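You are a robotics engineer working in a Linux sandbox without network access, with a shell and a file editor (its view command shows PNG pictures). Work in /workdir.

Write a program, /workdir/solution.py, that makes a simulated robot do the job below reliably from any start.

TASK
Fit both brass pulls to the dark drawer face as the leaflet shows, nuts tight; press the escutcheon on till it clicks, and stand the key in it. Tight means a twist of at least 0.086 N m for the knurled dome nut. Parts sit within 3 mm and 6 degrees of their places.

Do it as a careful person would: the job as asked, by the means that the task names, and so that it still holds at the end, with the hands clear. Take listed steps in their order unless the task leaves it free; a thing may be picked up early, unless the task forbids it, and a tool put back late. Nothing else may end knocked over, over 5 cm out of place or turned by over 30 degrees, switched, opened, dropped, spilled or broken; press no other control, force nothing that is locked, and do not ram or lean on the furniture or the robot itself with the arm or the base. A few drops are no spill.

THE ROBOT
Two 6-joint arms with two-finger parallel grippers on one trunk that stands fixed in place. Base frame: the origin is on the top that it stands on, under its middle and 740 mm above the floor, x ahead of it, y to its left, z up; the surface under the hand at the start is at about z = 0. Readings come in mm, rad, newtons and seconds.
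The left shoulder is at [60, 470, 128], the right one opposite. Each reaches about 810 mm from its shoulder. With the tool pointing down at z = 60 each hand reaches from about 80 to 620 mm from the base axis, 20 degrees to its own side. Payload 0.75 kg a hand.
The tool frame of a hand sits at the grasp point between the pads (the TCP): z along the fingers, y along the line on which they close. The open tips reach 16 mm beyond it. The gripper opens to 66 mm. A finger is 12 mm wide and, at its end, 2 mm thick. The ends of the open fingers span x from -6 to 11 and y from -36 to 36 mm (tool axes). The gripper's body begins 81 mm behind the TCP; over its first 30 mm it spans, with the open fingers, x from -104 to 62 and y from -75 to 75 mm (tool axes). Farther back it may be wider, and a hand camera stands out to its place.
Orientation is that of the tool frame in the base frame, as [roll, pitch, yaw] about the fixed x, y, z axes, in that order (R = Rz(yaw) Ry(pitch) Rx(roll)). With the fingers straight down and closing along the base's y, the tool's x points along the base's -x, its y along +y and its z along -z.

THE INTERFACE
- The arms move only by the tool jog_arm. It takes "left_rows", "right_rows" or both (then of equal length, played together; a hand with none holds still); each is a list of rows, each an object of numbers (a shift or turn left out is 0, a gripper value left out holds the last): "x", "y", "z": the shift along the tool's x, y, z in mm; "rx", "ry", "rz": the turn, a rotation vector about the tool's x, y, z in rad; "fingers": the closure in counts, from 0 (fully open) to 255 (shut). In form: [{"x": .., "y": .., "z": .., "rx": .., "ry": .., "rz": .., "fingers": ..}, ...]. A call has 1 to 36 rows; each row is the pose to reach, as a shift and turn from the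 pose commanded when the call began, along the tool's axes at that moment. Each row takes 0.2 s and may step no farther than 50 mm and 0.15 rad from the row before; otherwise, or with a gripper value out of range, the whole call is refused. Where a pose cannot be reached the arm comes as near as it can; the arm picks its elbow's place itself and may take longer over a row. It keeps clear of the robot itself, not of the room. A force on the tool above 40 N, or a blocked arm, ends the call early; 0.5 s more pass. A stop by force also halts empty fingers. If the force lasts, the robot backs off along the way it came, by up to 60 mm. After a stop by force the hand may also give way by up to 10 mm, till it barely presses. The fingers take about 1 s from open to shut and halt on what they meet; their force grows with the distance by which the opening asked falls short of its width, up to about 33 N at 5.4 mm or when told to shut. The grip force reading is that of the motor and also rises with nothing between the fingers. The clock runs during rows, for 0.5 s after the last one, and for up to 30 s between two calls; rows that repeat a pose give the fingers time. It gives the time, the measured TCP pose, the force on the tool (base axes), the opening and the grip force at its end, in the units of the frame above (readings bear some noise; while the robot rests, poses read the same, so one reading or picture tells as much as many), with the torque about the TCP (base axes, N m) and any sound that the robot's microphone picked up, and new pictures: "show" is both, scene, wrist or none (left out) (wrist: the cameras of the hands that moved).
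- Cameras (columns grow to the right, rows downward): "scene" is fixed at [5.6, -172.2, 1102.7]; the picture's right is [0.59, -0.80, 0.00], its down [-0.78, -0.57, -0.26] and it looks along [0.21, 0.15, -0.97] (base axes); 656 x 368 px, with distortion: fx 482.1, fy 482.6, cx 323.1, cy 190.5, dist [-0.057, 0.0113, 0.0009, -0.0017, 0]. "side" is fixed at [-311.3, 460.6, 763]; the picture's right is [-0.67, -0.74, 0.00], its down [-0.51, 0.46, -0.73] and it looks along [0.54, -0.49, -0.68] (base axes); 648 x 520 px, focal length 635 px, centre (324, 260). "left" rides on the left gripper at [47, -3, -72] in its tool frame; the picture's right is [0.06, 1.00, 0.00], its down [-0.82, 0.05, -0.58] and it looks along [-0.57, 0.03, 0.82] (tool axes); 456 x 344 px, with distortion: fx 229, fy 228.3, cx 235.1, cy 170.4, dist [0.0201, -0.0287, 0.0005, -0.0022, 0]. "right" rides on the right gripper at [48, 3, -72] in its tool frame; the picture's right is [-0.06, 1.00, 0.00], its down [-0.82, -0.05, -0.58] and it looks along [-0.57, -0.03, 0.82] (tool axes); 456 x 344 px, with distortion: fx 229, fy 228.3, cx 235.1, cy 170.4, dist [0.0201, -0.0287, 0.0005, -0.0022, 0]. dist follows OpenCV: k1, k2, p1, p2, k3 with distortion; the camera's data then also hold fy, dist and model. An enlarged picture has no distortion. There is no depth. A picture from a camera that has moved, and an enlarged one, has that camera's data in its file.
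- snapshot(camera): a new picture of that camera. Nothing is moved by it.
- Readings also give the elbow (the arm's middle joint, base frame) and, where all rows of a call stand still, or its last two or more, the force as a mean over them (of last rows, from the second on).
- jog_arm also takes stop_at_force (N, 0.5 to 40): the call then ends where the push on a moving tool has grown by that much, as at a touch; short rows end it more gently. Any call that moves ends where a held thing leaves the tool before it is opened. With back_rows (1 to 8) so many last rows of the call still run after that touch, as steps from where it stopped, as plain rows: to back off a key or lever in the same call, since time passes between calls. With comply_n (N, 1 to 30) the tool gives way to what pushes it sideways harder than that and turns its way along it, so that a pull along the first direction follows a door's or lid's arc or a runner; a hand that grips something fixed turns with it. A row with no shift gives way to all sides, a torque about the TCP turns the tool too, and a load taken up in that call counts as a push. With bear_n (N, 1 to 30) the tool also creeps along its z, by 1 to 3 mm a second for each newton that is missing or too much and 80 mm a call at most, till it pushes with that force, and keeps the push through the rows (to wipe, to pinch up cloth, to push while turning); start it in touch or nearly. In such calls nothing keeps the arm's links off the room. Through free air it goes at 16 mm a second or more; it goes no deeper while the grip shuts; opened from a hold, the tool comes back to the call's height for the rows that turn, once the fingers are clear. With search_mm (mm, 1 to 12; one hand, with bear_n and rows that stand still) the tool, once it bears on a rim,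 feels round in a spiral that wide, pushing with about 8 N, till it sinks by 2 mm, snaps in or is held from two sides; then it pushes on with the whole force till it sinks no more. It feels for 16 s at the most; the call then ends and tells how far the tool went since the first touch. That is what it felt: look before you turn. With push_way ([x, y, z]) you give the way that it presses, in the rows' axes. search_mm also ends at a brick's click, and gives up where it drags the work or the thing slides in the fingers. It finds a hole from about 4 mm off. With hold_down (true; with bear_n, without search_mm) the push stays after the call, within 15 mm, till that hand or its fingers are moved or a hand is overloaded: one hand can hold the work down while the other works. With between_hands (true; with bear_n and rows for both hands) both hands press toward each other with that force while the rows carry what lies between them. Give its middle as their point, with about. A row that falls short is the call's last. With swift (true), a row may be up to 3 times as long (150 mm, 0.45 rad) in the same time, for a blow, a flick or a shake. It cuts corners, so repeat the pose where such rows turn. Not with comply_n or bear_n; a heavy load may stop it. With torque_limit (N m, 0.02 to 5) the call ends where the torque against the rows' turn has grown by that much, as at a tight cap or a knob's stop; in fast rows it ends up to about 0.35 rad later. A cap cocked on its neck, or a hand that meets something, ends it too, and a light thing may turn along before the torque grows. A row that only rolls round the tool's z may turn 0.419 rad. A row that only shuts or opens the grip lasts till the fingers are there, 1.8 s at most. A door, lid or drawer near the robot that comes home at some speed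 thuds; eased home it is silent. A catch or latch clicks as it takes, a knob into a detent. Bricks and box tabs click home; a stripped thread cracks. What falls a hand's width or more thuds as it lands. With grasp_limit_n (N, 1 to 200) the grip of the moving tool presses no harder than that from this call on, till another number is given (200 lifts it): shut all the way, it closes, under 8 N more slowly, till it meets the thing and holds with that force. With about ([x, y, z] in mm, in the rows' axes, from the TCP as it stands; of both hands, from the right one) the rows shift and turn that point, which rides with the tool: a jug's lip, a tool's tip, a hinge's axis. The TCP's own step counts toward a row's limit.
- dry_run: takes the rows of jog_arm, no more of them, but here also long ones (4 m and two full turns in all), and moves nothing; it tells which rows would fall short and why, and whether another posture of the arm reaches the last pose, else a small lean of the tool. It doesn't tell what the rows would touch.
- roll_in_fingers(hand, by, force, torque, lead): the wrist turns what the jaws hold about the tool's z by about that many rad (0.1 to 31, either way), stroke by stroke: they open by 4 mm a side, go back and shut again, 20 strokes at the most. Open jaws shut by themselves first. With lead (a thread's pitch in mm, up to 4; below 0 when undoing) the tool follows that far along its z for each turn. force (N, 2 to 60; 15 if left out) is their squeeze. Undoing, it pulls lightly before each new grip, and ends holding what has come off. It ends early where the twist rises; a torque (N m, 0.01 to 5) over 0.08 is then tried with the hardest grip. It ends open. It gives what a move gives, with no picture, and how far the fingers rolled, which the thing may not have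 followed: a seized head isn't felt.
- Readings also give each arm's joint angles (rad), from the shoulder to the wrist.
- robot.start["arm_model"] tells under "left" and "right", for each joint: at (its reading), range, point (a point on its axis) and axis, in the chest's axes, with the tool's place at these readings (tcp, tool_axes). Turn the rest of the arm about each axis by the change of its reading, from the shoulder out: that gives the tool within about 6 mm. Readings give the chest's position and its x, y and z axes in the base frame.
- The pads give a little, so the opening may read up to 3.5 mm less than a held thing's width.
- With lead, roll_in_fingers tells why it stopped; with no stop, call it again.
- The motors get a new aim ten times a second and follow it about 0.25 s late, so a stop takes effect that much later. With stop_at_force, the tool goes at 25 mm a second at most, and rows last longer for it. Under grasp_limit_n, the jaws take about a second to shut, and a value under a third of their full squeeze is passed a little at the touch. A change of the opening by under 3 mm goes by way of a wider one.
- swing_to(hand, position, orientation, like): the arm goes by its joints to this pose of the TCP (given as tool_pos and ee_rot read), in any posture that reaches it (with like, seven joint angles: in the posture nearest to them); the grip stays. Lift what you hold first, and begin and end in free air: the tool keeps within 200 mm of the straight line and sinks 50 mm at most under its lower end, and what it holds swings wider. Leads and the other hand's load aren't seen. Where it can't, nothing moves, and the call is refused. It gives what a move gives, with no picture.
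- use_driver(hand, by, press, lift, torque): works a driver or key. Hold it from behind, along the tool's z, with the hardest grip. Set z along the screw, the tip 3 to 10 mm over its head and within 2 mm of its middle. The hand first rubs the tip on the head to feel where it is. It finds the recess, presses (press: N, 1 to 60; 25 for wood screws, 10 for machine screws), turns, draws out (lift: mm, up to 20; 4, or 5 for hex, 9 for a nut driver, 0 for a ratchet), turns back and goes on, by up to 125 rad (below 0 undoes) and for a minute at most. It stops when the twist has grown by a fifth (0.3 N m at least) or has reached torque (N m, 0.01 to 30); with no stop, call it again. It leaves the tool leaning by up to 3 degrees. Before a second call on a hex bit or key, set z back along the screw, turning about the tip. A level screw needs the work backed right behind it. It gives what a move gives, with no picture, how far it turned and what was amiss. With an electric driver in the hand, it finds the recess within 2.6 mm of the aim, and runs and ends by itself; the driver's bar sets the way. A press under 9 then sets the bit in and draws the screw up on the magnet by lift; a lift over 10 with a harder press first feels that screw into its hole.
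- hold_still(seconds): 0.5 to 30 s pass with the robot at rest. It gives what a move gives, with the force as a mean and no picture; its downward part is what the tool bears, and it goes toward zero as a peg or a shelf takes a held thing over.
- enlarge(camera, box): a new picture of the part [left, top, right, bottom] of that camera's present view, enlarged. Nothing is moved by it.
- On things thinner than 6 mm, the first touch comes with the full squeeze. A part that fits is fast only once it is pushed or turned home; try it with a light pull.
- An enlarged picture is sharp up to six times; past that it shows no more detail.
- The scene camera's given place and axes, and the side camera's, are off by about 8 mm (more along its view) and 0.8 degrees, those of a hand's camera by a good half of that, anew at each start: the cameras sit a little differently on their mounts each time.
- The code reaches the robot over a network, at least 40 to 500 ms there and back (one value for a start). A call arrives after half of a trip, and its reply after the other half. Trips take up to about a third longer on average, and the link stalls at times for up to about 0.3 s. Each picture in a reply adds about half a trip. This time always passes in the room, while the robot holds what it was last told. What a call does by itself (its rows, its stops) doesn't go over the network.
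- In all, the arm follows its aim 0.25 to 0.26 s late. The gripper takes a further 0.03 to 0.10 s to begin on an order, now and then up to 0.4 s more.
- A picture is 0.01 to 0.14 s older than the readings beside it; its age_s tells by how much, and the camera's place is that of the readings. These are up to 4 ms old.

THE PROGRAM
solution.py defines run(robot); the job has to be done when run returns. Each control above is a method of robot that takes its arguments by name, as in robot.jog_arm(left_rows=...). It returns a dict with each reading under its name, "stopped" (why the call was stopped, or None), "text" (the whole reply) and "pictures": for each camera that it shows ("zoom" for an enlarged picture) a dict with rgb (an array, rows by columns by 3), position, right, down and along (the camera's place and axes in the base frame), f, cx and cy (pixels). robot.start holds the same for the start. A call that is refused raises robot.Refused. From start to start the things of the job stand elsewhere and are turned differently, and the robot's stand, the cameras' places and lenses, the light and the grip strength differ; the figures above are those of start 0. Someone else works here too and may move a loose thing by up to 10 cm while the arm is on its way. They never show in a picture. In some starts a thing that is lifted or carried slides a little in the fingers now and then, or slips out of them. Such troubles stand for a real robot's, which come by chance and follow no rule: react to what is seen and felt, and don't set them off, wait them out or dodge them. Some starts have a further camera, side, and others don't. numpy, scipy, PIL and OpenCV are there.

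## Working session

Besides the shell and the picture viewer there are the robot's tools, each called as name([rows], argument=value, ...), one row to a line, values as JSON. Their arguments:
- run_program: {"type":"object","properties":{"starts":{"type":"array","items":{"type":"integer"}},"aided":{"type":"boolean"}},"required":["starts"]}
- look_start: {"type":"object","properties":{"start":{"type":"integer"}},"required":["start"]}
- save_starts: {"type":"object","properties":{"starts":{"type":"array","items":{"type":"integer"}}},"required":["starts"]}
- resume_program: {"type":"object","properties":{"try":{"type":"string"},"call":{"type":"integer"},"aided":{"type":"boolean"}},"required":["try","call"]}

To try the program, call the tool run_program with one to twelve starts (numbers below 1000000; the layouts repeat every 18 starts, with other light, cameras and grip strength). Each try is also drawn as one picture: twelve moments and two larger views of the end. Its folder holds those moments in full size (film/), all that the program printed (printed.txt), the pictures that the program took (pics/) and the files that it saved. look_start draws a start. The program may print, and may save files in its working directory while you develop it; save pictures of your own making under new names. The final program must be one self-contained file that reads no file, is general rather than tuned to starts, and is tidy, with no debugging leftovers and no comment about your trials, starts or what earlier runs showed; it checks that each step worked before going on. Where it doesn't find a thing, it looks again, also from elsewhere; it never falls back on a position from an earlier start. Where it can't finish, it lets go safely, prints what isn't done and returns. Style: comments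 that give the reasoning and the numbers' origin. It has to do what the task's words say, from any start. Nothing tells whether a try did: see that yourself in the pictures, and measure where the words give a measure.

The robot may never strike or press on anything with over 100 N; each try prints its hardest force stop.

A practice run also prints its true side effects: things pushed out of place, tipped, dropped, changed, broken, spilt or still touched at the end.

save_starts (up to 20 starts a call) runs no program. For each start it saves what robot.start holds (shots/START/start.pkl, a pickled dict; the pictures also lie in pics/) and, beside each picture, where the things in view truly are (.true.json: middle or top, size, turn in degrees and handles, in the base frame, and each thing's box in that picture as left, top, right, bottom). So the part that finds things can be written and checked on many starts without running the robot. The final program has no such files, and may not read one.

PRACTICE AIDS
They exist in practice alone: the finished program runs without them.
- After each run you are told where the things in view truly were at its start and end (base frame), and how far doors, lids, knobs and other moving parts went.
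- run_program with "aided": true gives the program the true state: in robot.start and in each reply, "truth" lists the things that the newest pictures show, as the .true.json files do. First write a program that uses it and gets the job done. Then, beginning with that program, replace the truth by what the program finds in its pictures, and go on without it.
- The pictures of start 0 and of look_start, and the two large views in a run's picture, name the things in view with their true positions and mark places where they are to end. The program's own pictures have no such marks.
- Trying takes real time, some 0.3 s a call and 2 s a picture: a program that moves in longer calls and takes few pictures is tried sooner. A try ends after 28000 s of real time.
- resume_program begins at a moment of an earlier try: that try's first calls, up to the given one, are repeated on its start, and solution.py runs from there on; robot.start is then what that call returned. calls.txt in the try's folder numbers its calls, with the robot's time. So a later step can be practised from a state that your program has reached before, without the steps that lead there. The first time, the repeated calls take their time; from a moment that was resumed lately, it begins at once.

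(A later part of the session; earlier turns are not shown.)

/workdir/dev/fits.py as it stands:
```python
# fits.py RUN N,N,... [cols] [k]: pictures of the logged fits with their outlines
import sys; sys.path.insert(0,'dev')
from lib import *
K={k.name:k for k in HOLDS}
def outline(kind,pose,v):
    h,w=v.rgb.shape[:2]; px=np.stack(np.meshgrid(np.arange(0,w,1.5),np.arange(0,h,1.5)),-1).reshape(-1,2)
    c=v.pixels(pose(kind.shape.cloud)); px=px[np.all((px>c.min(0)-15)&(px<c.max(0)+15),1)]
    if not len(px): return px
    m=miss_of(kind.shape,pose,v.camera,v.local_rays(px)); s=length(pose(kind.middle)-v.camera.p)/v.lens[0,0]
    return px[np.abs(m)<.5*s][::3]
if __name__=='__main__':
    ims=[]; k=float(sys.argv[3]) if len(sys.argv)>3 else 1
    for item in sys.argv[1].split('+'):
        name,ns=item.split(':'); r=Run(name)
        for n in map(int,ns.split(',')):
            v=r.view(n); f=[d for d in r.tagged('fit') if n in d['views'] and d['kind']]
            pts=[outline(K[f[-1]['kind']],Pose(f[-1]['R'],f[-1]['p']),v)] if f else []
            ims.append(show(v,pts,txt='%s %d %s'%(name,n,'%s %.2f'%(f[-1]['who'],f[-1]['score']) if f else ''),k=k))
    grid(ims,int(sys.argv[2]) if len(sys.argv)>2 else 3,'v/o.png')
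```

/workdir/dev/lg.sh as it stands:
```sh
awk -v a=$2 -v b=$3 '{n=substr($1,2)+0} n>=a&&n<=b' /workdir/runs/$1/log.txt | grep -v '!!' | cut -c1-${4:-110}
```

```bash
cd /workdir && cat dev/vv.py; bash dev/lg.sh 022_start16 398 455 150; cat src/30_shapes.py src/40_parts.py
```

```text
# vv.py RUN:a-b+RUN:n [cols] [k]: the recorded views in those call ranges
import sys; sys.path.insert(0,'dev')
from lib import *
from fits import outline,K
ims=[]; k=float(sys.argv[3]) if len(sys.argv)>3 else 1
for item in sys.argv[1].split('+'):
    name,ns=item.split(':'); r=Run(name)
    for rg in ns.split(','):
        a,b=(list(map(int,rg.split('-')))*2)[:2]
        for n in sorted(r.V):
            if a<=n<=b:
                v=r.view(n); f=[d for d in r.tagged('fit') if n in d['views'] and d['kind']]
                pts=[outline(K[f[-1]['kind']],Pose(f[-1]['R'],f[-1]['p']),v)] if f else []
                ims.append(show(v,pts,txt='%s %d %s'%(name,n,'%s %.2f'%(f[-1]['who'],f[-1]['score']) if f else ''),k=k))
grid(ims,int(sys.argv[2]) if len(sys.argv)>2 else 3,'v/o.png')
[400 456] CHECK backplate
[402 459]  sighted left [314. 492.  17.] 104 -> (array([318., 494.,  10.]), 108)
[405 461]  identify ['bac', 'bai'] [318. 494.  10.] -> 0.83 backplate [316.2 492.6  16.1] y-97 t17
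[405 461]   ways square_grips 0 best 99.0
[405 461]   ways tipped_grips 88 best 0.6
[405 461]  PICK backplate left [316.2 492.6  16.1] y-97 t17 tool t-0 q5 -1.4
[409 471]    fit pick backplate [315.9 492.8  16. ] y-98 t17 0.86
[410 473]    settle in 0 [ 5.5  0.2 13. ]
[411 475]    sink 5.2 [4.9 0.3 8.9] [0 0 2]
[412 476]    sink 5.2 [ 2.3 -0.1  3.5] [ 0 -1  2]
[413 478]    sink 5.2 [ 0.9 -0.3  0.8] [-5  1 10]
[414 479]    sink 2.8 [ 1.1 -0.3  0.7] [-5 -1 14]
[414 479]    lower left 0.7
[415 480] TROUBLE the left arm stopped: stopped in row 1 (left hand): the force on the tool passed its limit at 40 N (the readings are from after the 
[415 480] CHECK free_hands
[418 484] CHECK backplate
[421 490]  sighted left [317. 493.  17.] 104 -> (array([349., 490.,  10.]), 106)
[424 492]  identify ['bac', 'bai'] [349. 490.  10.] -> 0.81 backplate [355.  488.2  12.7] y83 t2
[424 492]  PICK backplate left [355.  488.2  12.7] y83 t2 tool t2 q5 -1.5
[428 499]    fit pick backplate [354.4 488.4  12.6] y83 t2 0.82
[429 502]    settle in 0 [ 4.9 -0.4 13.9]
[430 503]    sink 6.6 [ 2.6 -0.6  6.9] [-2  0  2]
[431 505]    sink 6.6 [ 0.3 -0.5  0.6] [-2  0  2]
[432 506]    sink 2.6 [-1.6 -0.5 -2.1] [-4  0  1]
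[432 506]    lower left -2.1
[433 508]    shut 49.0
[434 509]   held [ 2.5 -2.1 14.1] y180 t179 gap 49.0 25.1
[434 509] CHECK mount
[434 509]  MOUNT backplate left [267.7  -0.   36. ]
[437 519]    fit in_hand backplate [312.1   1.4  82.3] y-89 t1 0.95
[437 519]   in hand moved [-0.1  0.   0.1] [ 1.4  0.1 -0. ] gap 49.0
[441 525]    settle in 3 [ 0.3 -0.7  3.2]
[442 527]    sink 10.2 [ 0.1 -0.3 -6. ] [-2  4  0]
[443 528]    sink 5.0 [ -0.3  -0.1 -10.8] [-1  3  2]
[445 531]    sink 10.8 [  0.2  -0.7 -17. ] [-4  9  6]
[445 531]    lower left 2.2
[450 536]    fit is_seen backplate [267.7  -2.   36. ] y-89 t0 0.52
[450 536] TROUBLE the backplate is not on its seat
[450 536] CHECK free_hands
[452 538] CHECK backplate


# ---------------------------------------------------------------- shapes
# Every shape tells, for rays from one origin (in its own axes), by how many mm they
# miss it; rays that hit it give a negative number. On its outline that is zero.

def mirrored(half):
    half = np.array(half, float)
    return np.r_[half, half[::-1] * (-1, 1)]


def ring(x, y, radius, count=24):
    angles = np.arange(count) * 2 * np.pi / count
    return np.c_[x + radius * np.cos(angles), y + radius * np.sin(angles)]


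def rectangle(x0, x1, y0, y1):
    return np.array([(x0, y0), (x1, y0), (x1, y1), (x0, y1)], float)


class Figure:
    """Signed distance from a plane figure with holes, tabulated on a fine grid."""

    def __init__(self, corners, holes=(), cell=0.1, margin=6):
        self.cell = cell
        self.low = corners.min(0) - margin
        self.last = np.ceil((corners.max(0) + margin - self.low) / cell)
        grid = np.zeros(self.last[::-1].astype(int) + 1, np.uint8)
        for loop, value in [(corners, 1)] + [(hole, 0) for hole in holes]:
            cv2.fillPoly(grid, [np.int32(np.rint((loop - self.low) / cell * 16))], value, shift=4)
        outside, inside = (cv2.distanceTransform(g, cv2.DIST_L2, cv2.DIST_MASK_PRECISE)
                           for g in (1 - grid, grid))
        self.table = cv2.GaussianBlur((outside - inside + grid) * np.float32(cell), (0, 0), 1)

    def __call__(self, x, y):
        u, v = (x - self.low[0]) / self.cell, (y - self.low[1]) / self.cell
        cu, cv = np.clip(u, 0, self.last[0] - 1.001), np.clip(v, 0, self.last[1] - 1.001)
        i, j = cv.astype(int), cu.astype(int)
        a, b, t = cv - i, cu - j, self.table
        return ((1 - a) * ((1 - b) * t[i, j] + b * t[i, j + 1])
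                + a * ((1 - b) * t[i + 1, j] + b * t[i + 1, j + 1])
                + np.hypot(u - cu, v - cv) * self.cell)


def crossing(origin, rays, heights):
    """x and y of rays where they pass the given heights."""
    steep = np.where(np.abs(rays[:, 2]) < 1e-3, 1e-3, rays[:, 2])
    reach = (np.asarray(heights) - origin[2]) / steep[:, None]
    return origin[0] + reach * rays[:, :1], origin[1] + reach * rays[:, 1:2]


class Sheet:
    """A flat part; its underside is at z = 0."""

    def __init__(self, corners, holes, thickness):
        self.figure = Figure(corners, holes)
        self.heights = np.linspace(0, thickness, 3)
        x, y = (g.ravel() for g in np.mgrid[-60:61:3.0, -60:61:3.0])
        flat = np.r_[corners, np.c_[x, y][self.figure(x, y) < 0]]
        self.cloud = np.concatenate([np.c_[flat, np.full(len(flat), z)] for z in (0, thickness)])

    def miss(self, origin, rays):
        return self.figure(*crossing(origin, rays, self.heights)).min(1)


class Lathe:
    """A round part about z, from its profile of (radius, height), taken as solid."""

    def __init__(self, profile):
        profile = np.array(profile, float)
        self.figure = Figure(mirrored(profile), cell=0.05)
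        self.cloud = np.concatenate([np.c_[ring(0, 0, r, 16), np.full(16, z)] for r, z in profile])
        self.middle = middle_of(self)
        self.reach = np.linalg.norm(self.cloud - self.middle, axis=1).max()

    def miss(self, origin, rays):
        along = rays @ (self.middle - origin)
        for span in (self.reach, self.reach / 8):       # coarse, then fine
            along = along[:, None] + np.linspace(-span, span, 17)
            points = origin + along[..., None] * rays[:, None]
            gap = self.figure(np.hypot(points[..., 0], points[..., 1]), points[..., 2])
            along = along[np.arange(len(rays)), gap.argmin(1)]
        return gap.min(1)


class Wire:
    """A part of round section, from chains of (x, y, z, radius): a row of spheres."""

    def __init__(self, *chains):
        beads = []
        for chain in map(np.array, chains):
            run = np.r_[0, np.cumsum(np.linalg.norm(np.diff(chain[:, :3], axis=0), axis=1))]
            places = np.linspace(0, run[-1], int(run[-1] / 0.7) + 2)
            beads.append(np.array([np.interp(places, run, column) for column in chain.T]).T)
        beads = np.concatenate(beads)
        self.centres, self.radii = beads[:, :3], beads[:, 3]
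        self.cloud = np.concatenate([self.centres[::2] + self.radii[::2, None] * way
                                     for way in np.r_[np.eye(3), -np.eye(3)]])

    def miss(self, origin, rays):
        offset = self.centres - origin
        across = np.maximum((offset ** 2).sum(1) - (rays @ offset.T) ** 2, 0)
        return (np.sqrt(across) - self.radii).min(1)


class Joined:
    """A part made up of several shapes, each with its pose in the part."""

    def __init__(self, *pieces):
        self.pieces = pieces
        self.cloud = np.concatenate([pose(shape.cloud) for shape, pose in pieces])

    def miss(self, origin, rays):
        return np.min([miss_of(shape, pose, Pose(p=origin), rays) for shape, pose in self.pieces], axis=0)


def middle_of(shape):
    return (shape.cloud.min(0) + shape.cloud.max(0)) / 2


def miss_of(shape, pose, camera, local_rays):
    """By how much a camera's rays miss the shape at that pose."""
    seen = pose.inverse() @ camera
    return shape.miss(seen.p, local_rays @ seen.R.T)


# ---------------------------------------------------------------- the work
# Sizes in mm, measured in enlarged pictures. The drawer face and the parts share their
# axes when fitted: x along the row of studs, y away from the robot, z up.

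FACE_HEIGHT = 36.0
FACE_HALF = np.array([175.0, 52.0])
STUD_HEIGHT = 21.0
STUD = Lathe([(0, 0), (2.4, 0), (2.4, 20.2), (1.7, STUD_HEIGHT), (0, STUD_HEIGHT)])
STUDS = np.array([(x, 4.0, 0.0) for x in (-143, -67, 67, 143)])
KEYHOLE = np.array([0.0, 12.0, 0.0])
PIN_HEIGHT = 5.5
TRAY_HEIGHT, REST_HEIGHT = 9.0, 19.0        # the trays, and the wooden rests on them


class Kind:
    """A sort of part: its shape, and the attitudes that it may be found lying in.

    Metal seen at a grazing angle mirrors what is round it and loses its own colour.
    shining lists what still shows it, as seen from above, the side and below."""

    def __init__(self, name, shape, attitudes, shining=None, metal="brass"):
        self.name, self.shape, self.attitudes, self.metal = name, shape, attitudes, metal
        self.shining = shining or [shape] * 3
        self.round = isinstance(shape, Lathe)
        self.middle = middle_of(shape)
        self.size = 2 * np.linalg.norm(shape.cloud - self.middle, axis=1).max()

    def shine(self, way):
        """What shines when seen from that direction, in the part's axes."""
        return self.shining[1 - round(unit(way)[2] / 1.4)]

    def misses(self, pose, camera, rays):
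        """By how much a camera's rays miss the whole part, and what shines of it."""
        shine = self.shine(pose.inverse()(camera.p))
        whole = miss_of(self.shape, pose, camera, rays)
        return whole, whole if shine is self.shape else miss_of(shine, pose, camera, rays)

    def outline_miss(self, pose, camera, rays):
        """Either outline may show as an edge, so the nearer one counts."""
        whole, shine = self.misses(pose, camera, rays)
        return np.where(np.abs(whole) < np.abs(shine), whole, shine)

    def lowest(self, pose):
        return float(pose(self.shape.cloud)[:, 2].min())

    @cached_property
    def silhouettes(self):
        """(mm per cell, pattern per attitude) as seen from above. A pattern adds up to
        1 over a band inside the outline and to -1 over a band outside it."""
        cell = float(np.clip(self.size / 60, 0.5, 1.2))
        half = int((self.size / 2 + 4) / cell)
        x, y = np.mgrid[-half:half + 1, -half:half + 1] * cell
        rays = unit(np.stack([x, y, np.full(x.shape, -2000.0)], -1)).reshape(-1, 3)
        patterns = []
        for axes in self.attitudes:
            shine = self.shine(axes[2])
            miss = shine.miss(middle_of(shine) + 2000 * axes[2], rays @ axes).reshape(x.shape)
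            inside, outside = (miss < 0) & (miss > -5), (miss > 1) & (miss < 4)
            patterns.append(np.float32(inside / inside.sum() - outside / outside.sum()))
        return cell, patterns


def turned_round(count, attitude=np.eye(3)):
    return [turn(UP * 2 * np.pi * n / count) @ attitude for n in range(count)]


ON_NECK_AND_RIM, ON_SIDE, ON_HEAD = (turn(X_AXIS * np.radians(angle)) for angle in (48, 90, 180))

# Origin: on the underside, between the holes.
PLATE = Kind("backplate", Sheet(mirrored([
    (0, 28), (7, 25), (11, 19.6), (13, 19), (14.5, 19.5), (20.5, 23), (22, 23.2), (23, 22.3),
    (26.3, 16.5), (28, 14.8), (35, 13.2), (37, 13.2), (47, 17.4), (48.5, 17.1), (49.3, 15.8),
    (47, 6), (52, 1), (52.2, 0), (52, -1), (46, -6), (46.7, -12.6), (46.2, -14), (45, -14.6),
    (36, -13), (31, -19), (29.7, -19.6), (28.5, -19.3), (20, -15), (14.8, -20.7),
    (13.5, -21.3), (6, -19), (0, -24)]), [ring(38, 0, 3), ring(-38, 0, 3)], 2.0), turned_round(36))

# Origin: on the underside, in the round of the keyhole.
ESCUTCHEON = Kind("escutcheon", Sheet(mirrored([
    (0, 24), (3.3, 22), (5.3, 16.8), (6.3, 16.3), (7.3, 16.7), (9.7, 19.2), (10.5, 19.2),
    (11.2, 18.6), (12.7, 13), (16.3, 11.3), (17.7, 11.3), (22.6, 14.7), (23.6, 14.3), (22.5, 5),
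    (25, 0), (22, -5), (22.2, -11.6), (21.4, -12.3), (17.1, -10.8), (14.7, -15.9), (13.8, -16.3),
    (9.6, -12.6), (7, -17.4), (6.1, -17.8), (2.8, -15.8), (0, -20)]),
    [ring(16, 0, 1.7), ring(-16, 0, 1.7), ring(0, 0, 3.3), rectangle(-1.7, 1.7, -10.6, 0)], 1.6),
    turned_round(48))

# Origin: between the pivot ends, on the wire's axis. Half of it, as (x, y, radius):
HALF_BAIL = [(31.5, 0, 2), (25, 0, 2), (22.2, -1.2, 2), (21, -4, 2), (21, -9, 2), (22.5, -12, 2),
             (29.5, -18.5, 2), (31.5, -21.5, 2), (32, -24.5, 2), (31.3, -27.5, 2), (28, -33.5, 2),
             (25, -36.7, 2), (21, -38, 2), (14.5, -38, 2), (12.5, -38, 2.8), (11, -38, 2.6),
             (6, -38, 3.6), (4, -38, 4), (0, -38, 4)]
BAIL = Kind("bail", Wire(*([(side * x, y, 0, r) for x, y, r in HALF_BAIL] for side in (-1, 1))),
            turned_round(36))

# Origin: in the middle of the underside. The collar stands on its narrow neck.
COLLAR_TOP = [(9, 11.7), (8.2, 12.5), (0, 12.5)]
COLLAR_SHAPE = Lathe([(0, 0), (4.3, 0), (4.3, 5.3), (9, 5.3)] + COLLAR_TOP)
COLLAR = Kind("collar", COLLAR_SHAPE,
              [np.eye(3), ON_HEAD] + turned_round(8, ON_SIDE) + turned_round(8, ON_NECK_AND_RIM),
              [Lathe([(0, 11.3), (9, 11.3)] + COLLAR_TOP), COLLAR_SHAPE,
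               Lathe([(0, 5.3), (9, 5.3), (9, 5.9), (0, 5.9)])])
NUT_TOP = [(7.45, 7.6), (6.5, 9), (5.9, 11.2), (4.2, 13), (1.8, 13.9), (0, 14.1)]
NUT_SHAPE = Lathe([(0, 0), (7.45, 0)] + NUT_TOP)
NUT = Kind("nut", NUT_SHAPE, [np.eye(3)] + turned_round(12, ON_SIDE),
           [Lathe([(0, 3), (7.45, 3)] + NUT_TOP), NUT_SHAPE, NUT_SHAPE])

# Origin: at the shank's foot. The oval bow and the bit lie in the y-z plane.
BOW_MIDDLE = 49.0
BOW = [(0, 10.8 * np.sin(a), BOW_MIDDLE + 8.65 * np.cos(a), 2.0) for a in np.linspace(0, 2 * np.pi, 41)]
SHANK = Lathe([(0, 0), (2.5, 0), (2.5, 20), (2.5, 37.3), (3.3, 37.9), (3.3, 40), (0, 40)])
BIT = Sheet(rectangle(-9.9, -2.2, -9.7, 0), [], 2.0), Pose(turn(Y_AXIS * np.pi / 2), (-1, 0, 0))
KEY_SHAPE = Joined((Wire(BOW), Pose()), (SHANK, Pose()), BIT)
KEY = Kind("key", KEY_SHAPE, turned_round(24)[:12], [Wire(BOW, [(0, 0, 40, 2.2), (0, 0, 38.9, 3.3)])] * 3, "steel")
WHOLE_KEY = Kind("key", KEY_SHAPE, [], metal="dim")     # as it shows against a plain ground
FLAT = PLATE, BAIL, ESCUTCHEON


# ---------------------------------------------------------------- fitting parts to pictures

def refined(kind, pose, views, spread, reaches, axes=np.eye(3), pivot=None):
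    """The pose at which the part's outline falls on the pictures' edges.

    spread is how far it may shift (mm) and turn (rad) along the given axes, about its
    middle or the pivot; reaches lists, round by round, how far off edges are sought."""
    pivot = kind.middle if pivot is None else pivot

    def moved(x):
        R = turn(axes @ x[3:]) @ pose.R
        return Pose(R, pose(pivot) + axes @ x[:3] - R @ pivot)

    def misfit(x):
        trial = moved(x)
        return np.concatenate([kind.outline_miss(trial, view.camera, rays) for view, rays in sights])

    x = np.zeros(6)
    for within in reaches:
        sights = [(view, edges_near(kind, moved(x), view, within)) for view in views]
        x, _ = robust_fit(misfit, x, spread, [within / 2, within / 4, within / 8], np.zeros(6))
    return moved(x)


def edges_near(kind, pose, view, within, most=150):
    """Rays to the edges of metal that pass near the part's outline."""
    rays = view.local_rays(view.edges(kind.metal))
    offset = view.camera.inverse()(pose(kind.middle))
    rays = rays[np.linalg.norm(np.cross(rays, offset), axis=1) < kind.size / 2 + within]
    return thinned(rays[np.abs(kind.outline_miss(pose, view.camera, rays)) < within], most)


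def agreement(kind, pose, views):
    """How well the part at that pose explains the pictures: 1 if it is all metal just
    inside its outline and none just outside, 0 if there is no telling the two apart."""
    scores = []
    for view in views:
        corners = view.pixels(pose(kind.shape.cloud))
        low, high = corners.min(0), corners.max(0)
        low, high = low - 0.12 * (high - low).max(), high + 0.12 * (high - low).max()
        pixels = np.stack(np.meshgrid(*np.linspace(low, high, 90).T), -1).reshape(-1, 2)
        metal, plain = view.sample(view.mask(kind.metal), pixels)
        whole, shine = kind.misses(pose, view.camera, view.local_rays(pixels))
        inside, outside = plain & (shine < -0.2) & (shine > -1.6), plain & (whole > 0.3) & (whole < 1.7)
        if min(inside.sum(), outside.sum()) > 20:
            scores.append(metal[inside].mean() - metal[outside].mean())
    return float(np.mean(scores)) if scores else 0.0
```

```bash
cd /workdir && cat src/65_finding.py src/80_job.py src/70_plans.py
```

```text
# ---------------------------------------------------------------- finding parts

class Thing:
    """Something loose: at first only a patch of metal, after a close look a known part."""

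    def __init__(self, metal, points):
        self.metal, self.points = metal, thinned(points, 200)
        centre, radius = cv2.minEnclosingCircle(np.float32(points[:, :2]))
        self.place, self.size = np.r_[centre, points[:, 2].mean()], 2 * radius
        # The room that it takes. The key stands in a block 30 mm square.
        self.radius = max(radius + 4, 22 * (metal == "steel"))
        self.height = 72.0 if metal == "steel" else self.place[2] + (6 if self.size < 28 else 20)
        self.kind, self.pose, self.views = None, None, []
        self.next = False       # whether it is already on its way

    @classmethod
    def known(cls, kind, pose, views=()):
        thing = cls(kind.metal, pose(kind.shine(pose.R[2]).cloud))
        thing.kind, thing.pose, thing.views = kind, pose, list(views)
        thing.height = pose(kind.shape.cloud)[:, 2].max() + 2
        return thing

    def may_be(self, kind):
        """A patch may show only a piece of a part, or be smeared by parallax."""
        if self.kind:
            return self.kind is kind
        return self.metal == kind.metal and (kind is KEY or 0.45 * kind.size < self.size < 1.5 * kind.size + 8)

    def covers(self, other):
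        """Whether most of the other lies within a centimetre of it, as parallax may put it."""
        gaps = np.linalg.norm(other.points[:, None, :2] - self.points[:, :2], axis=2).min(1)
        return self.metal == other.metal and np.median(gaps) < 10


def metal_patches(view):
    """(metal, the height at which it is likely to lie, pixels) in a wide picture."""
    for patch in patches(closed(view.faint_brass & ~view.hidden, 3), 25):
        yield "brass", 10.0, patch
    # Steel is grey like paper and stains, but the key alone stands over brown wood.
    for patch in patches(view.steel & ~view.hidden, 25):
        around = thinned(patch, 100)[:, None] + ring(0, 0, 5, 8)
        brown, plain = view.sample(view.brown, around)
        beside = plain & ~view.sample(view.grey, around)[0]
        if len(patch) < 1000 and beside.any() and brown[beside].mean() > 0.8:
            yield "steel", 55.0, patch


def sightings(views, room):
    """The loose things in the survey's pictures, each from its best picture."""
    found = []
    for view in views:
        border = grown(view.hidden, 3)
        border[:3] = border[-3:] = border[:, :3] = border[:, -3:] = True
        for metal, height, patch in metal_patches(view):
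            if room.at(room.board, view.ground([patch.mean(0)], FACE_HEIGHT))[0]:
                height += FACE_HEIGHT - 4
            thing = Thing(metal, view.ground(patch, height))
            steepness = -unit(thing.place - view.camera.p)[2]
            if (steepness > 0.55 and 8 < thing.size < 220 and room.at(room.open, thing.place)
                    and room.in_sight(view.camera.p, thing.place, room.fixed)):
                found.append((steepness - border[patch[:, 1], patch[:, 0]].any(), thing))
    things = []
    for _, thing in sorted(found, key=lambda item: -item[0]):
        if not any(other.covers(thing) for other in things):
            things.append(thing)
    return things


def rough_poses(kind, views, place):
    """The likeliest poses of such a part near a place, for each way up that it may lie.

    The pictures are laid on level planes, where they coincide at the part's own
    height, and its silhouettes are slid over them."""
    cell, silhouettes = kind.silhouettes
    slack = int(25 / cell)
    steps = np.arange(-slack - len(silhouettes[0]) // 2, slack + len(silhouettes[0]) // 2 + 1) * cell
    plane = np.stack(np.meshgrid(steps + place[0], steps + place[1], [0.0], indexing="ij"), -1)[:, :, 0]
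    best = [(-1.0, None)] * len(silhouettes)
    for height in np.arange(max(place[2] - 15, 2), place[2] + 18, 4):
        shown = [view.sample(view.mask(kind.metal), view.pixels(plane + UP * height)) for view in views]
        seen = sum(plain for _, plain in shown)
        laid = np.float32(sum((metal - 0.5) * plain for metal, plain in shown) / np.maximum(seen, 1))
        for n, (axes, silhouette) in enumerate(zip(kind.attitudes, silhouettes)):
            _, match, _, (column, row) = cv2.minMaxLoc(cv2.matchTemplate(laid, silhouette, cv2.TM_CCORR))
            if match > best[n][0]:
                middle = np.r_[place[:2] + (np.array([row, column]) - slack) * cell, height]
                best[n] = match, Pose(axes, middle - axes @ middle_of(kind.shine(axes[2])))
    best.sort(key=lambda item: -item[0])
    poses = [pose for match, pose in best if match > max(0.6 * best[0][0], 0.2)]
    return sum(([pose for pose in poses if abs(pose.tilt - tilt) < 0.1][:3]
                for tilt in {round(pose.tilt, 2) for pose in poses}), [])


def floors_under(kind, pose, views, face):
    """The heights that a small part may rest at, by the colour round it."""
    if np.all(np.abs(face.inverse()(pose.p)[:2]) < FACE_HALF) and pose.p[2] > 25:
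        return [FACE_HEIGHT]
    around = pose(kind.middle) + np.c_[ring(0, 0, kind.size / 2 + 3), np.full(24, -6)]
    shown = [view.sample(view.brown, view.pixels(around)) for view in views]
    brown = np.concatenate([value[plain] for value, plain in shown] + [[0.5]]).mean()
    return [0.0] * bool(brown < 0.75) + [TRAY_HEIGHT, REST_HEIGHT] * bool(brown > 0.25)


def identify(kinds, views, place, face):
    """(score, kind, pose) for the part near a place; the score is that of agreement()."""
    def rated(kind, pose):
        if not kind.round:
            lean = 0.06 if kind is KEY else 0.2
            pose = refined(kind, pose, views, [4, 4, 4, lean, lean, 0.2], [5, 3, 2, 1, 0.7])
            return agreement(kind, pose, views), kind, pose
        # Round parts lie square, but may have any heading.
        pose = refined(kind, pose, views, [3, 3, 3, 0.02, 0.02, 0.3], [3, 1.5, 0.8])
        # From above, a collar on its head differs only in being 5 mm lower.
        afloat = np.abs(kind.lowest(pose) - np.array(floors_under(kind, pose, views, face))).min()
        doubt = 0.05 * max(afloat - 1.5, 0) + 0.08 * (0.3 < pose.tilt < 1.2)     # leaning is rare
        return agreement(kind, pose, views) - doubt, kind, pose

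    found = [rated(kind, pose) for kind in kinds for pose in rough_poses(kind, views, place)]
    score, kind, pose = max(found, key=lambda item: item[0], default=(0.0, None, None))
    if kind in FLAT and score < 0.85:
        # One that leans on a tray's edge is too far from level for the fit to get there.
        middle = pose(kind.middle)
        leaning = [turn(np.r_[way, 0]) @ turn(UP * pose.yaw) for way in ring(0, 0, 0.4, 6)]
        found += [rated(kind, Pose(axes, middle - axes @ kind.middle)) for axes in leaning]
    return max(found, key=lambda item: item[0], default=(0.0, None, None))


def bit_to_slot(pose, views):
    """The key's pose with the bit on the side where the block's top shows the dark slot."""
    def light(side):
        points = pose([(0, side * y, 17) for y in (5, 6.5, 8)])
        return max(view.sample(view.light, view.pixels(points))[0].mean() for view in views)

    return pose if light(-1) < light(1) else pose @ level(0, 0, 0, np.pi)


def in_hand(kind, pose, view, axes, pivot):
    """(score, pose) of a held part that is about at that pose; axes are the tool's.

    The pads fix it across their faces, but it may slide and turn between them."""
    if kind is not KEY:
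        turning = [0.01, 0.03, 0.001] if kind.round else [0.02, 0.04, 0.05]
        pose = refined(kind, pose, [view], [2.5, 1, 1.5] + turning, [4, 2, 1, 0.7], axes, pivot)
        return agreement(kind, pose, [view]), pose
    # Held by two points of its bow, the key swings easily and may have gone far.
    fits = []
    for swing in (-0.24, -0.12, 0, 0.12, 0.24):
        R = turn(axes[:, 1] * swing) @ pose.R
        fit = Pose(R, pose(pivot) - R @ pivot)
        for reaches in ([5, 3, 2], [2, 1, 0.7]):
            fit = refined(WHOLE_KEY, fit, [view], [2, 0.7, 1.5, 0.06, 0.1, 0.08], reaches, axes, pivot)
        fits.append((agreement(WHOLE_KEY, fit, [view]), fit))
    return max(fits, key=lambda item: item[0])


# ---------------------------------------------------------------- knowing the bench

# Poses for the survey, as for fanned(). Between them the two hands see the whole bench.
# They stay above anything on it, and the upper arm never leans back toward the wall.
SWEEP = [(15, 330, 240, 12), (8, 450, 235, 10), (40, 460, 235, 10), (68, 450, 225, 10),
         (58, 320, 240, 12), (75, 230, 260, 25), (96, 258, 255, 16), (0, 230, 260, 25)]
PARKED = (5, 300, 240, 10)
# Calibration views of the studs, as (wrist roll, tilt, distance). Most are close to the
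# postures used in fitting; the tilted and far ones tell the joints' errors apart.
STUDIES = [(0, 0, 170), (0, 0.3, 230), (1.2, -0.25, 180), (1.2, 0, 170), (2.5, 0, 175), (1.6, 0.3, 260),
           (0, -0.3, 200), (-1.2, 0, 170), (-1.6, 0.3, 240), (-2.5, 0, 175)]


class Bench:
    """The two arms, the drawer face and the loose things, as far as they are known."""

    def __init__(self, robot):
        self.arms = [Arm(robot, "left"), Arm(robot, "right")]
        self.room = Room(self.arms)
        self.face = None
        self.things = []
        self.fitted = []        # (kind, pose) of the parts on the drawer face

    def park(self, arm):
        if length(arm.tool.p - fanned(arm, *PARKED).p) > 30:
            self.room.go(arm, fanned(arm, *PARKED), rest=0)

    def use(self, arm):
        """Only one arm is ever over the middle of the bench."""
        for other in self.arms:
            if other is not arm:
                self.park(other)
        return arm

    def refurnish(self):
        self.room.furnish([(thing.place, thing.radius, thing.height) for thing in self.things])

    def sweep(self, arm, shift=0.0):
        """The survey's pictures from one hand, with the headings shifted by some degrees."""
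        views = []
        self.use(arm).grip(WIDEST)
        for heading, *rest in SWEEP:
            pose = fanned(arm, heading + shift, *rest)
            if self.room.admits(arm, pose):
                self.room.go(arm, pose)
                views.append(arm.look())
        return views

    def study(self, arm):
        """Wide and enlarged pictures of the studs that the arm can work on."""
        places = [self.face((x, 4, 10)) for x in (-105, 105)]
        places = [place for place in places if length((place - arm.shoulder)[:2]) < 610]
        views = []
        self.use(arm)
        for n, (roll, tilt, distance) in enumerate(STUDIES):
            for place in np.roll(places, n, axis=0):
                heading = angle_about(UP, X_AXIS, place - arm.shoulder)
                pose = sighting_pose(arm, place, heading + roll, tilt, distance)
                if self.room.admits(arm, pose):
                    self.room.go(arm, pose)
                    views += [arm.look(), arm.look(place, 130)]
                    break
        return views

    def learn(self):
        """Surveys the bench, and calibrates both arms against the drawer face."""
        for arm in self.arms:
            arm.anchor()
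            self.park(arm)
        survey = {arm: self.sweep(arm) for arm in self.arms}
        fingers = {arm: fit_mount(arm, survey[arm]) for arm in self.arms}
        for arm in self.arms:
            balance_colours(arm, survey[arm])
        everything = sum(survey.values(), [])
        self.face, _ = calibrate(self.arms, survey, fingers, rough_face(everything), [None])
        self.room.chart(everything, self.face)
        self.things = sightings(everything, self.room)
        self.refurnish()
        views = {arm: survey[arm] + self.study(arm) for arm in self.arms[::-1]}
        self.face, misfit = calibrate(self.arms, views, fingers, self.face, [None, 6, 4, 3, 2])
        if misfit > 1:
            raise Trouble("the pictures of the drawer face do not agree with one another")
        self.room.chart(everything, self.face)
        self.take_stock(everything)
        self.room.open |= self.room.board       # from now on, a part might fall there

    def fixed_brass(self):
        """Points on the studs, the escutcheon's pins and the parts that are fitted."""
        pins = [KEYHOLE + (x, 0, z) for x in (-16, 16) for z in (1, PIN_HEIGHT)]
        return np.concatenate([self.face(np.r_[pins, *(STUDS + UP * z for z in range(2, 22, 3))])]
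                              + [pose(kind.shape.cloud) for kind, pose in self.fitted])

    def screened(self, view):
        """The view with that brass left out, as it would merge with a loose part's."""
        mask = np.zeros(view.hidden.shape, np.uint8)
        points = self.fixed_brass()
        for pixel, reach in zip(view.pixels(points), np.linalg.norm(points - view.camera.p, axis=1)):
            cv2.circle(mask, np.int32(pixel).tolist(), int(3.8 * view.lens[0, 0] / reach) + 2, 1, -1)
        view.hidden = view.hidden | (mask > 0)
        return view

    def look(self, arm, point=None, size=0.0, metal="brass"):
        view = arm.look(point, size)
        return self.screened(view) if metal == "brass" else view

    def take_stock(self, views):
        self.things = sightings([self.screened(view) for view in views], self.room)
        self.refurnish()
        # Gloves and stains can pass for steel, and would be given the tall key's berth.
        for thing in sorted(self.things, key=lambda thing: -thing.size):
            if thing.metal == "steel" and thing in self.things:
                if any(other.kind is KEY for other in self.things):
                    self.things.remove(thing)
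                else:
                    self.examine(thing)
        self.refurnish()

    def survey(self):
        """Looks the whole bench over again, from other places than before."""
        shift = DICE.uniform(-8, 8)
        self.take_stock([view for arm in self.arms for view in self.sweep(arm, shift)])

    def approach(self, thing, tilt):
        """Takes the nearest arm that can see the thing to one viewpoint; gives both."""
        for arm in sorted(self.arms, key=lambda arm: length(arm.shoulder - thing.place)):
            poses = viewpoints(self.room, arm, thing.place, thing.size, tilt)
            if poses:
                if self.use(arm).gap < WIDEST - 3:
                    arm.grip(WIDEST)
                self.room.go(arm, poses[0])
                return arm, poses[1]
        raise Trouble("neither arm can get a view of it")

    def sighted(self, arm, thing):
        """The thing as the hand sees it now, or None. It may have been moved by 10 cm."""
        others = [other for other in self.things if other is not thing]
        near = [seen for seen in sightings([self.look(arm)], self.room)
                if seen.metal == thing.metal and length(seen.place - thing.place) < 130
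                and not any(other.covers(seen) for other in others)]
        return min(near, key=lambda seen: length(seen.place - thing.place) - seen.size / 2, default=None)

    def examine(self, thing):
        """Finds out from close by what a thing is and how it lies; gives it, or None."""
        seen, part = thing, None
        for tilt in (0.25 if thing.metal == "steel" else 0.1, 0.4, -0.15):
            arm, second = self.approach(seen, tilt)
            expected, seen = seen.place, self.sighted(arm, thing)
            if seen is None:
                if not thing.kind:
                    break
                seen = thing
            elif length(seen.place - expected) < 35:
                field = max(seen.size + 35, 70)
                views = [self.look(arm, seen.place, field)]
                self.room.go(arm, second)
                views.append(self.look(arm, seen.place, field))
                score, kind, pose = identify([kind for kind in HOLDS if seen.may_be(kind)],
                                             views, seen.place, self.face)
                if score > 0.7:
                    part = Thing.known(kind, bit_to_slot(pose, views) if kind is KEY else pose, views)
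                    part.next = thing.next
                    break
        self.things = [other for other in self.things if other is not thing and not (part and part.covers(other))]
        self.things += [part] if part else []
        self.refurnish()
        return part

    def find(self, kind):
        """A loose part of that kind, with its pose known.

        The one farthest to the side comes first: those in the middle, which either arm
        can take, are best kept for the seats that are left over."""
        for attempt in range(3):
            while True:
                likely = [thing for thing in self.things if thing.may_be(kind)]
                # A bail's thin wire may have shown in pieces only.
                likely = likely or [thing for thing in self.things if not thing.kind and thing.metal == kind.metal]
                if not likely:
                    break
                thing = max(likely, key=lambda thing: abs(thing.place[1]) + 1000 * thing.next)
                if thing.pose:
                    return thing
                self.examine(thing)
            if attempt < 2:
                self.survey()
        raise Missing(f"no {kind.name} is to be found")


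# ---------------------------------------------------------------- choosing grips

class Hold:
    """How a kind of part is held, and how it goes to its seat. All in mm.

    tips: where the middle of the fingertips goes, in the part's axes. The pads close
    along the part's y, and on flat parts reach a little below the underside.
    across: that point's x in the tool frame; the pads' middle is at 3.2, but a nut
    has to sit on the wrist's axis.
    opening, release: the gaps for taking it and for letting go.
    shut: the range of gaps that read with it held, which is its width less the pads' give.
    entry: how far above its seat it first meets the studs, lugs, pins or keyhole.
    spare: how much higher the tips may stop and still have a firm hold.
    others: further grips for a flat part whose usual one is barred, as (x, y, heading)."""

    def __init__(self, tips, across, opening, release, shut, entry, spare, others=()):
        self.tips, self.point = np.array(tips, float), np.array([across, 0, TIPS])
        self.opening, self.release, self.shut, self.entry = opening, release, shut, entry
        self.spare, self.others = spare, others

    def holds(self, gap):
        return self.shut[0] < gap < self.shut[1]


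HOLDS = {PLATE: Hold((0, 2, -2), 3.2, 64, 60, (26, 53), 21, 2.6,
                     [(-21.5, 2.3, 0), (21.5, 2.3, 0), (-43, 1.4, 0), (43, 1.4, 0)]),
         BAIL: Hold((0, -38, -3.3), 3.2, 21, 18, (1, 9.5), 4, 3.2,
                    [(-17.5, -38, 0), (17.5, -38, 0), (-31, -24.5, np.pi / 2), (31, -24.5, np.pi / 2)]),
         COLLAR: Hold((0, 0, 5), 2.2, 34, 28, (9.5, 18.5), 19, 4),
         NUT: Hold((0, 0, 0.7), 0.0, 32, 24, (11, 15), 6.5, 4),
         ESCUTCHEON: Hold((0, 1.4, -1.2), 3.2, 58, 52, (34, 50), 5.5, 2, [(0, 0, np.pi / 2)]),
         KEY: Hold((0, 0, BOW_MIDDLE), 3.2, 44, 40, (21, 28), 19.6, 5)}

# The hand tips this far about its closing line before its body comes near the bench.
TILTS = (-0.62, -0.55, -0.45, -0.25, 0.0, 0.25, 0.5, 0.62, 0.7, 0.77)
# Where the round parts' widest band is, and how far from upright they still fall upright:
# they would tip over at 27 and 51 degrees, going by their base and centre of mass.
WAIST = {COLLAR: 8.9, NUT: 5.0}
RIGHTS_ITSELF = {COLLAR: 0.26, NUT: 0.45}
NUT_SWING = 2.7         # the wrist rolls this far to either side of its middle


def placed(axes, point, place):
    """The pose with these axes that has its point at the place."""
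    return Pose(axes, place - axes @ point)


def lowest_tip(tool, gap):
    return tool(finger_points(gap, [0]))[:, 2].min()


def sunk(kind, pose, tool):
    """How far the open fingertips would be in the bench, tray or drawer face under a part."""
    lowest = kind.lowest(pose)
    floor = max(height for height in (0, TRAY_HEIGHT, FACE_HEIGHT) if height < max(lowest, 0) + 3)
    return (lowest if lowest < floor + 3 else floor) - lowest_tip(tool, HOLDS[kind].opening)


def bite(kind, held):
    """How far both pads reach down past the places where they meet a part that is held so."""
    x, y, z = held(kind.shape.cloud).T
    between = (np.abs(x - 3.2) < 6) & (np.abs(y) < HOLDS[kind].opening / 2)
    if not between.any():
        return 0.0
    y, z = y[between], z[between]
    return TIPS - max(z[y > y.max() - 0.3].min(), z[y < y.min() + 0.3].min())


def square_grips(kind, pose):
    """The (cost, tool pose) of every hold in which a part that lies so can be fitted."""
    hold = HOLDS[kind]
    if kind is KEY:
        # Across the bow, with the tips 6 mm past its middle, so that the camera has the
        # key's whole outline. Tipping the hand adds to the reach.
        return [(4 * abs(tilt), placed(pose.R @ hand_axes(yaw, tilt), hold.point - 6 * UP, pose(hold.tips)))
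                for yaw in (0, np.pi) for tilt in (0, -0.2, -0.35, -0.45, -0.55, -0.65)]
    if not kind.round:
        return [(0, placed(pose.R @ hand_axes(yaw, 0), hold.point, pose(hold.tips))) for yaw in (0, np.pi)]
    return [(0, placed(hand_axes(yaw, 0), hold.point, pose(hold.tips))) for yaw in AROUND if pose.tilt < 0.2]


def tipped_grips(kind, pose):
    """The same for holds that only serve to move a part on the bench.

    The hand tips about its closing line: to lean away from the mast or the leaflet,
    or, across the axis of a round part that is not upright, to turn that over. Where
    there is no room for that, the fingers take the part at another place or heading,
    or the hand leans a little along its closing line.
    A flat part that leans is also taken with the hand more level than it, since a
    finger closing up its slope would miss the edge that lies on the ground."""
    hold = HOLDS[kind]
    if kind is KEY:
        return []
    if not kind.round:
        found, normal = [], pose.R[:, 2]
        tips = [(tilt, 0) for tilt in (-0.45, -0.25, 0, 0.25, 0.5)] + [(0, lean) for lean in (-0.2, -0.13, 0.13, 0.2)]
        for (x, y, heading), yaw, (tilt, lean), share in product(
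                [(*hold.tips[:2], 0), *hold.others], (0, np.pi), tips, (0, 0.5, 1) if pose.tilt > 0.12 else (0,)):
            axes = (turn(share * turn_of(aligning(normal, UP))) @ pose.R
                    @ hand_axes(yaw + heading, tilt) @ turn(X_AXIS * lean))
            tool = placed(axes, (3.2 + 3 * np.sign(tilt), 0, TIPS), pose((x, y, hold.tips[2])))
            found.append((3 * abs(tilt) + 6 * abs(lean) + abs(x) / 30 + 0.3 * share,
                          tool.raised(-abs(axes[:, 1] @ normal) * hold.shut[1] / 2)))
        return found
    heading = angle_about(UP, X_AXIS, pose.R[:, 2])
    if 0.2 < pose.tilt < 2.9:
        turns = [(0, heading + yaw, tilt) for yaw in (0, np.pi) for tilt in TILTS]
        turns += [(5, heading + yaw, 0) for yaw in np.radians([-135, -90, -45, 45, 90, 135])]
    else:
        turns = [(0, yaw, tilt) for yaw in AROUND for tilt in TILTS]
    found = []
    for cost, yaw, tilt in turns:
        tool = placed(hand_axes(yaw, tilt), (3.2, 0, TIPS - 4), pose(UP * WAIST[kind]))
        found.append((cost + 3 * abs(tilt), tool.raised(max(kind.lowest(pose) + 1 - lowest_tip(tool, 0), 0))))
    return found


def is_square(held):
    """Whether a part's top faces the palm, going by its pose in the tool frame."""
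    return angle_between(held.R[:, 2], -UP) < 0.2


def clutter(thing, tool):
    """How unlike the ground round the part it looks where the fingertips would land."""
    landing = tool(finger_points(HOLDS[thing.kind].opening, [0]))
    around = thing.place + np.c_[ring(0, 0, thing.radius), np.zeros(24)]
    costs = [0.0]
    for view in thing.views:
        colours = np.stack([view.warm, view.yellow], -1)
        (usual, _), (found, plain) = (view.sample(colours, view.pixels(p)) for p in (around, landing))
        costs += list(np.abs(found - np.median(usual, axis=0)).sum(1)[plain])
    return 6 * float(np.mean(costs))


def ways_to_take(room, arms, thing, grips):
    """The (cost, arm, tool pose) of those grips that an arm can get."""
    kind, hold, ways = thing.kind, HOLDS[thing.kind], []
    for cost, tool in grips(kind, thing.pose):
        if kind is not KEY:             # which would be in its own way
            tool = tool.raised(max(sunk(kind, thing.pose, tool), 0))
            cost += room.finger_squeeze(tool, (hold.opening, hold.shut[0])) + clutter(thing, tool)
        if kind in FLAT:
            depth = bite(kind, tool.inverse() @ thing.pose)
            cost += np.inf if depth < 0.8 else 4 * max(1.6 - depth, 0)
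        if cost < np.inf and not room.spurns(tool):
            ways += [(cost + room.squeeze(arm, tool, 20), arm, tool) for arm in arms]
    return [way for way in ways if way[0] < np.inf]


def seating(arm, kind, held, seat):
    """The tool's pose that has the part, held so in the tool frame, on its seat."""
    if not kind.round:
        return seat @ held.inverse()
    heading = angle_about(UP, X_AXIS, seat.p - arm.shoulder)
    return placed(hand_axes(heading + NUT_SWING * (kind is NUT), 0), held.p, seat.p)


def direct_plan(room, thing, ways, seats):
    """The best (cost, arm, tool pose, seat) that takes a part straight to a seat, or None."""
    kind, plans = thing.kind, []
    for (cost, arm, tool), seat in product(ways, seats):
        there = seating(arm, kind, tool.inverse() @ thing.pose, seat)
        cost += room.squeeze(arm, there, HOLDS[kind].entry + 10) + length(seat.p - thing.place) / 50
        plans.append((cost, arm, tool, seat))
    return min((plan for plan in plans if plan[0] < np.inf), key=lambda plan: plan[0], default=None)


def fallen(kind, pose):
    """How a part comes to lie when let go on the bench, or None if that is uncertain."""
    tilt = 0.0 if pose.tilt < RIGHTS_ITSELF.get(kind, 0.5) else np.pi / 2
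    if tilt and not (kind.round and abs(pose.tilt - tilt) < 0.26):
        return None
    axis = pose.R[:, 2]
    wanted = unit(axis * (1, 1, 0)) * np.sin(tilt) + UP * np.cos(tilt)
    lying = placed(aligning(axis, wanted) @ pose.R, kind.middle, pose(kind.middle))
    return lying.raised(-kind.lowest(lying))


def moves_left(room, arms, thing, seats):
    """About how many more times a part has to be set down before it can be fitted."""
    if thing.pose.tilt < 0.2:
        ways = ways_to_take(room, arms, thing, square_grips)
        plan = direct_plan(room, thing, ways, seats)
        # Nearer the line between the arms, the other one is likelier to take over.
        return plan[0] / 20 if plan else 1 + abs(thing.place[1]) / 1000 + 0.5 * (not ways)
    righting = [cost for cost, _, tool in ways_to_take(room, arms, thing, tipped_grips)
                for tilt in (TILTS[0], TILTS[-1])
                if angle_between(hand_axes(0, tilt) @ tool.R.T @ thing.pose.R[:, 2], UP) < RIGHTS_ITSELF[thing.kind]]
    return 2 + min(righting, default=20) / 20


def resting_plan(room, arms, kind, choices, seats):
    """The best (arm, choice's index, tool pose) for setting a part down on the bare bench.

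    choices lists (cost, arm, the part's pose in the tool frame). This serves to pass a
    part to the other arm and to right one that lies on its side or its head. Places and
    turns are drawn at random, more of the places from where both arms reach."""
    spots = room.cells[(room.space > 20) & (room.x > 40) & (room.x < 560) & (np.abs(room.y) < 480)
                       & (np.min([np.hypot(room.x - arm.shoulder[0], room.y - arm.shoulder[1]) for arm in arms], 0) > 230)]
    odds = np.where((np.abs(spots[:, 1]) < 100) & (spots[:, 0] < 400), 8.0, 1.0)
    groups = {}         # by how the part comes to lie
    for (index, (cost, arm, held)), tilt in product(enumerate(choices), TILTS):
        pose = Pose(hand_axes(0, tilt)) @ held
        lying = fallen(kind, pose)
        if lying and not (tilt and is_square(held)):
            cost += 6 * abs(lying.tilt - pose.tilt) + abs(tilt)
            groups.setdefault(round(lying.tilt), []).append((cost, index, tilt))
    cloud = thinned(kind.shape.cloud, 80)
    fingers = finger_points(HOLDS[kind].opening, (0, 12))
    for steps, group in sorted(groups.items()) if len(spots) else []:
        drawn, plans = [], []
        for spot in DICE.choice(spots, 4000, p=odds / odds.sum()):
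            cost, index, tilt = group[DICE.integers(len(group))]
            _, arm, held = choices[index]
            tool = placed(hand_axes(DICE.uniform(-np.pi, np.pi), tilt), held(kind.middle), spot)
            points = tool(np.r_[held(cloud), fingers])
            tool, free = tool.raised(-points[:, 2].min()), room.at(room.space, points).min()
            if free > 8 and arm.reaches(tool):
                drawn.append((cost + 25 / min(free, 35), index, tool))
        for cost, index, tool in sorted(drawn, key=lambda item: item[0] + abs(item[2].p[1]) / 100):
            _, arm, held = choices[index]
            cost += room.squeeze(arm, tool, 20)
            if cost < np.inf:
                left = moves_left(room, arms, Thing.known(kind, fallen(kind, tool @ held)), seats)
                plans.append((left + cost / 20, arm, index, tool))
                if len(plans) >= 250 or sum(plan[0] < steps + 0.9 for plan in plans) >= 20:
                    break
        if plans:
            return min(plans, key=lambda plan: plan[0])[1:]
    raise Trouble(f"there is no way to take the {kind.name} and set it down")
```

```bash
cd /workdir && python dev/vv.py 022_start16:420-424,428,437,450,520-530+022_start13:255-261,283 4 0.7
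```

```text
(no output)
```

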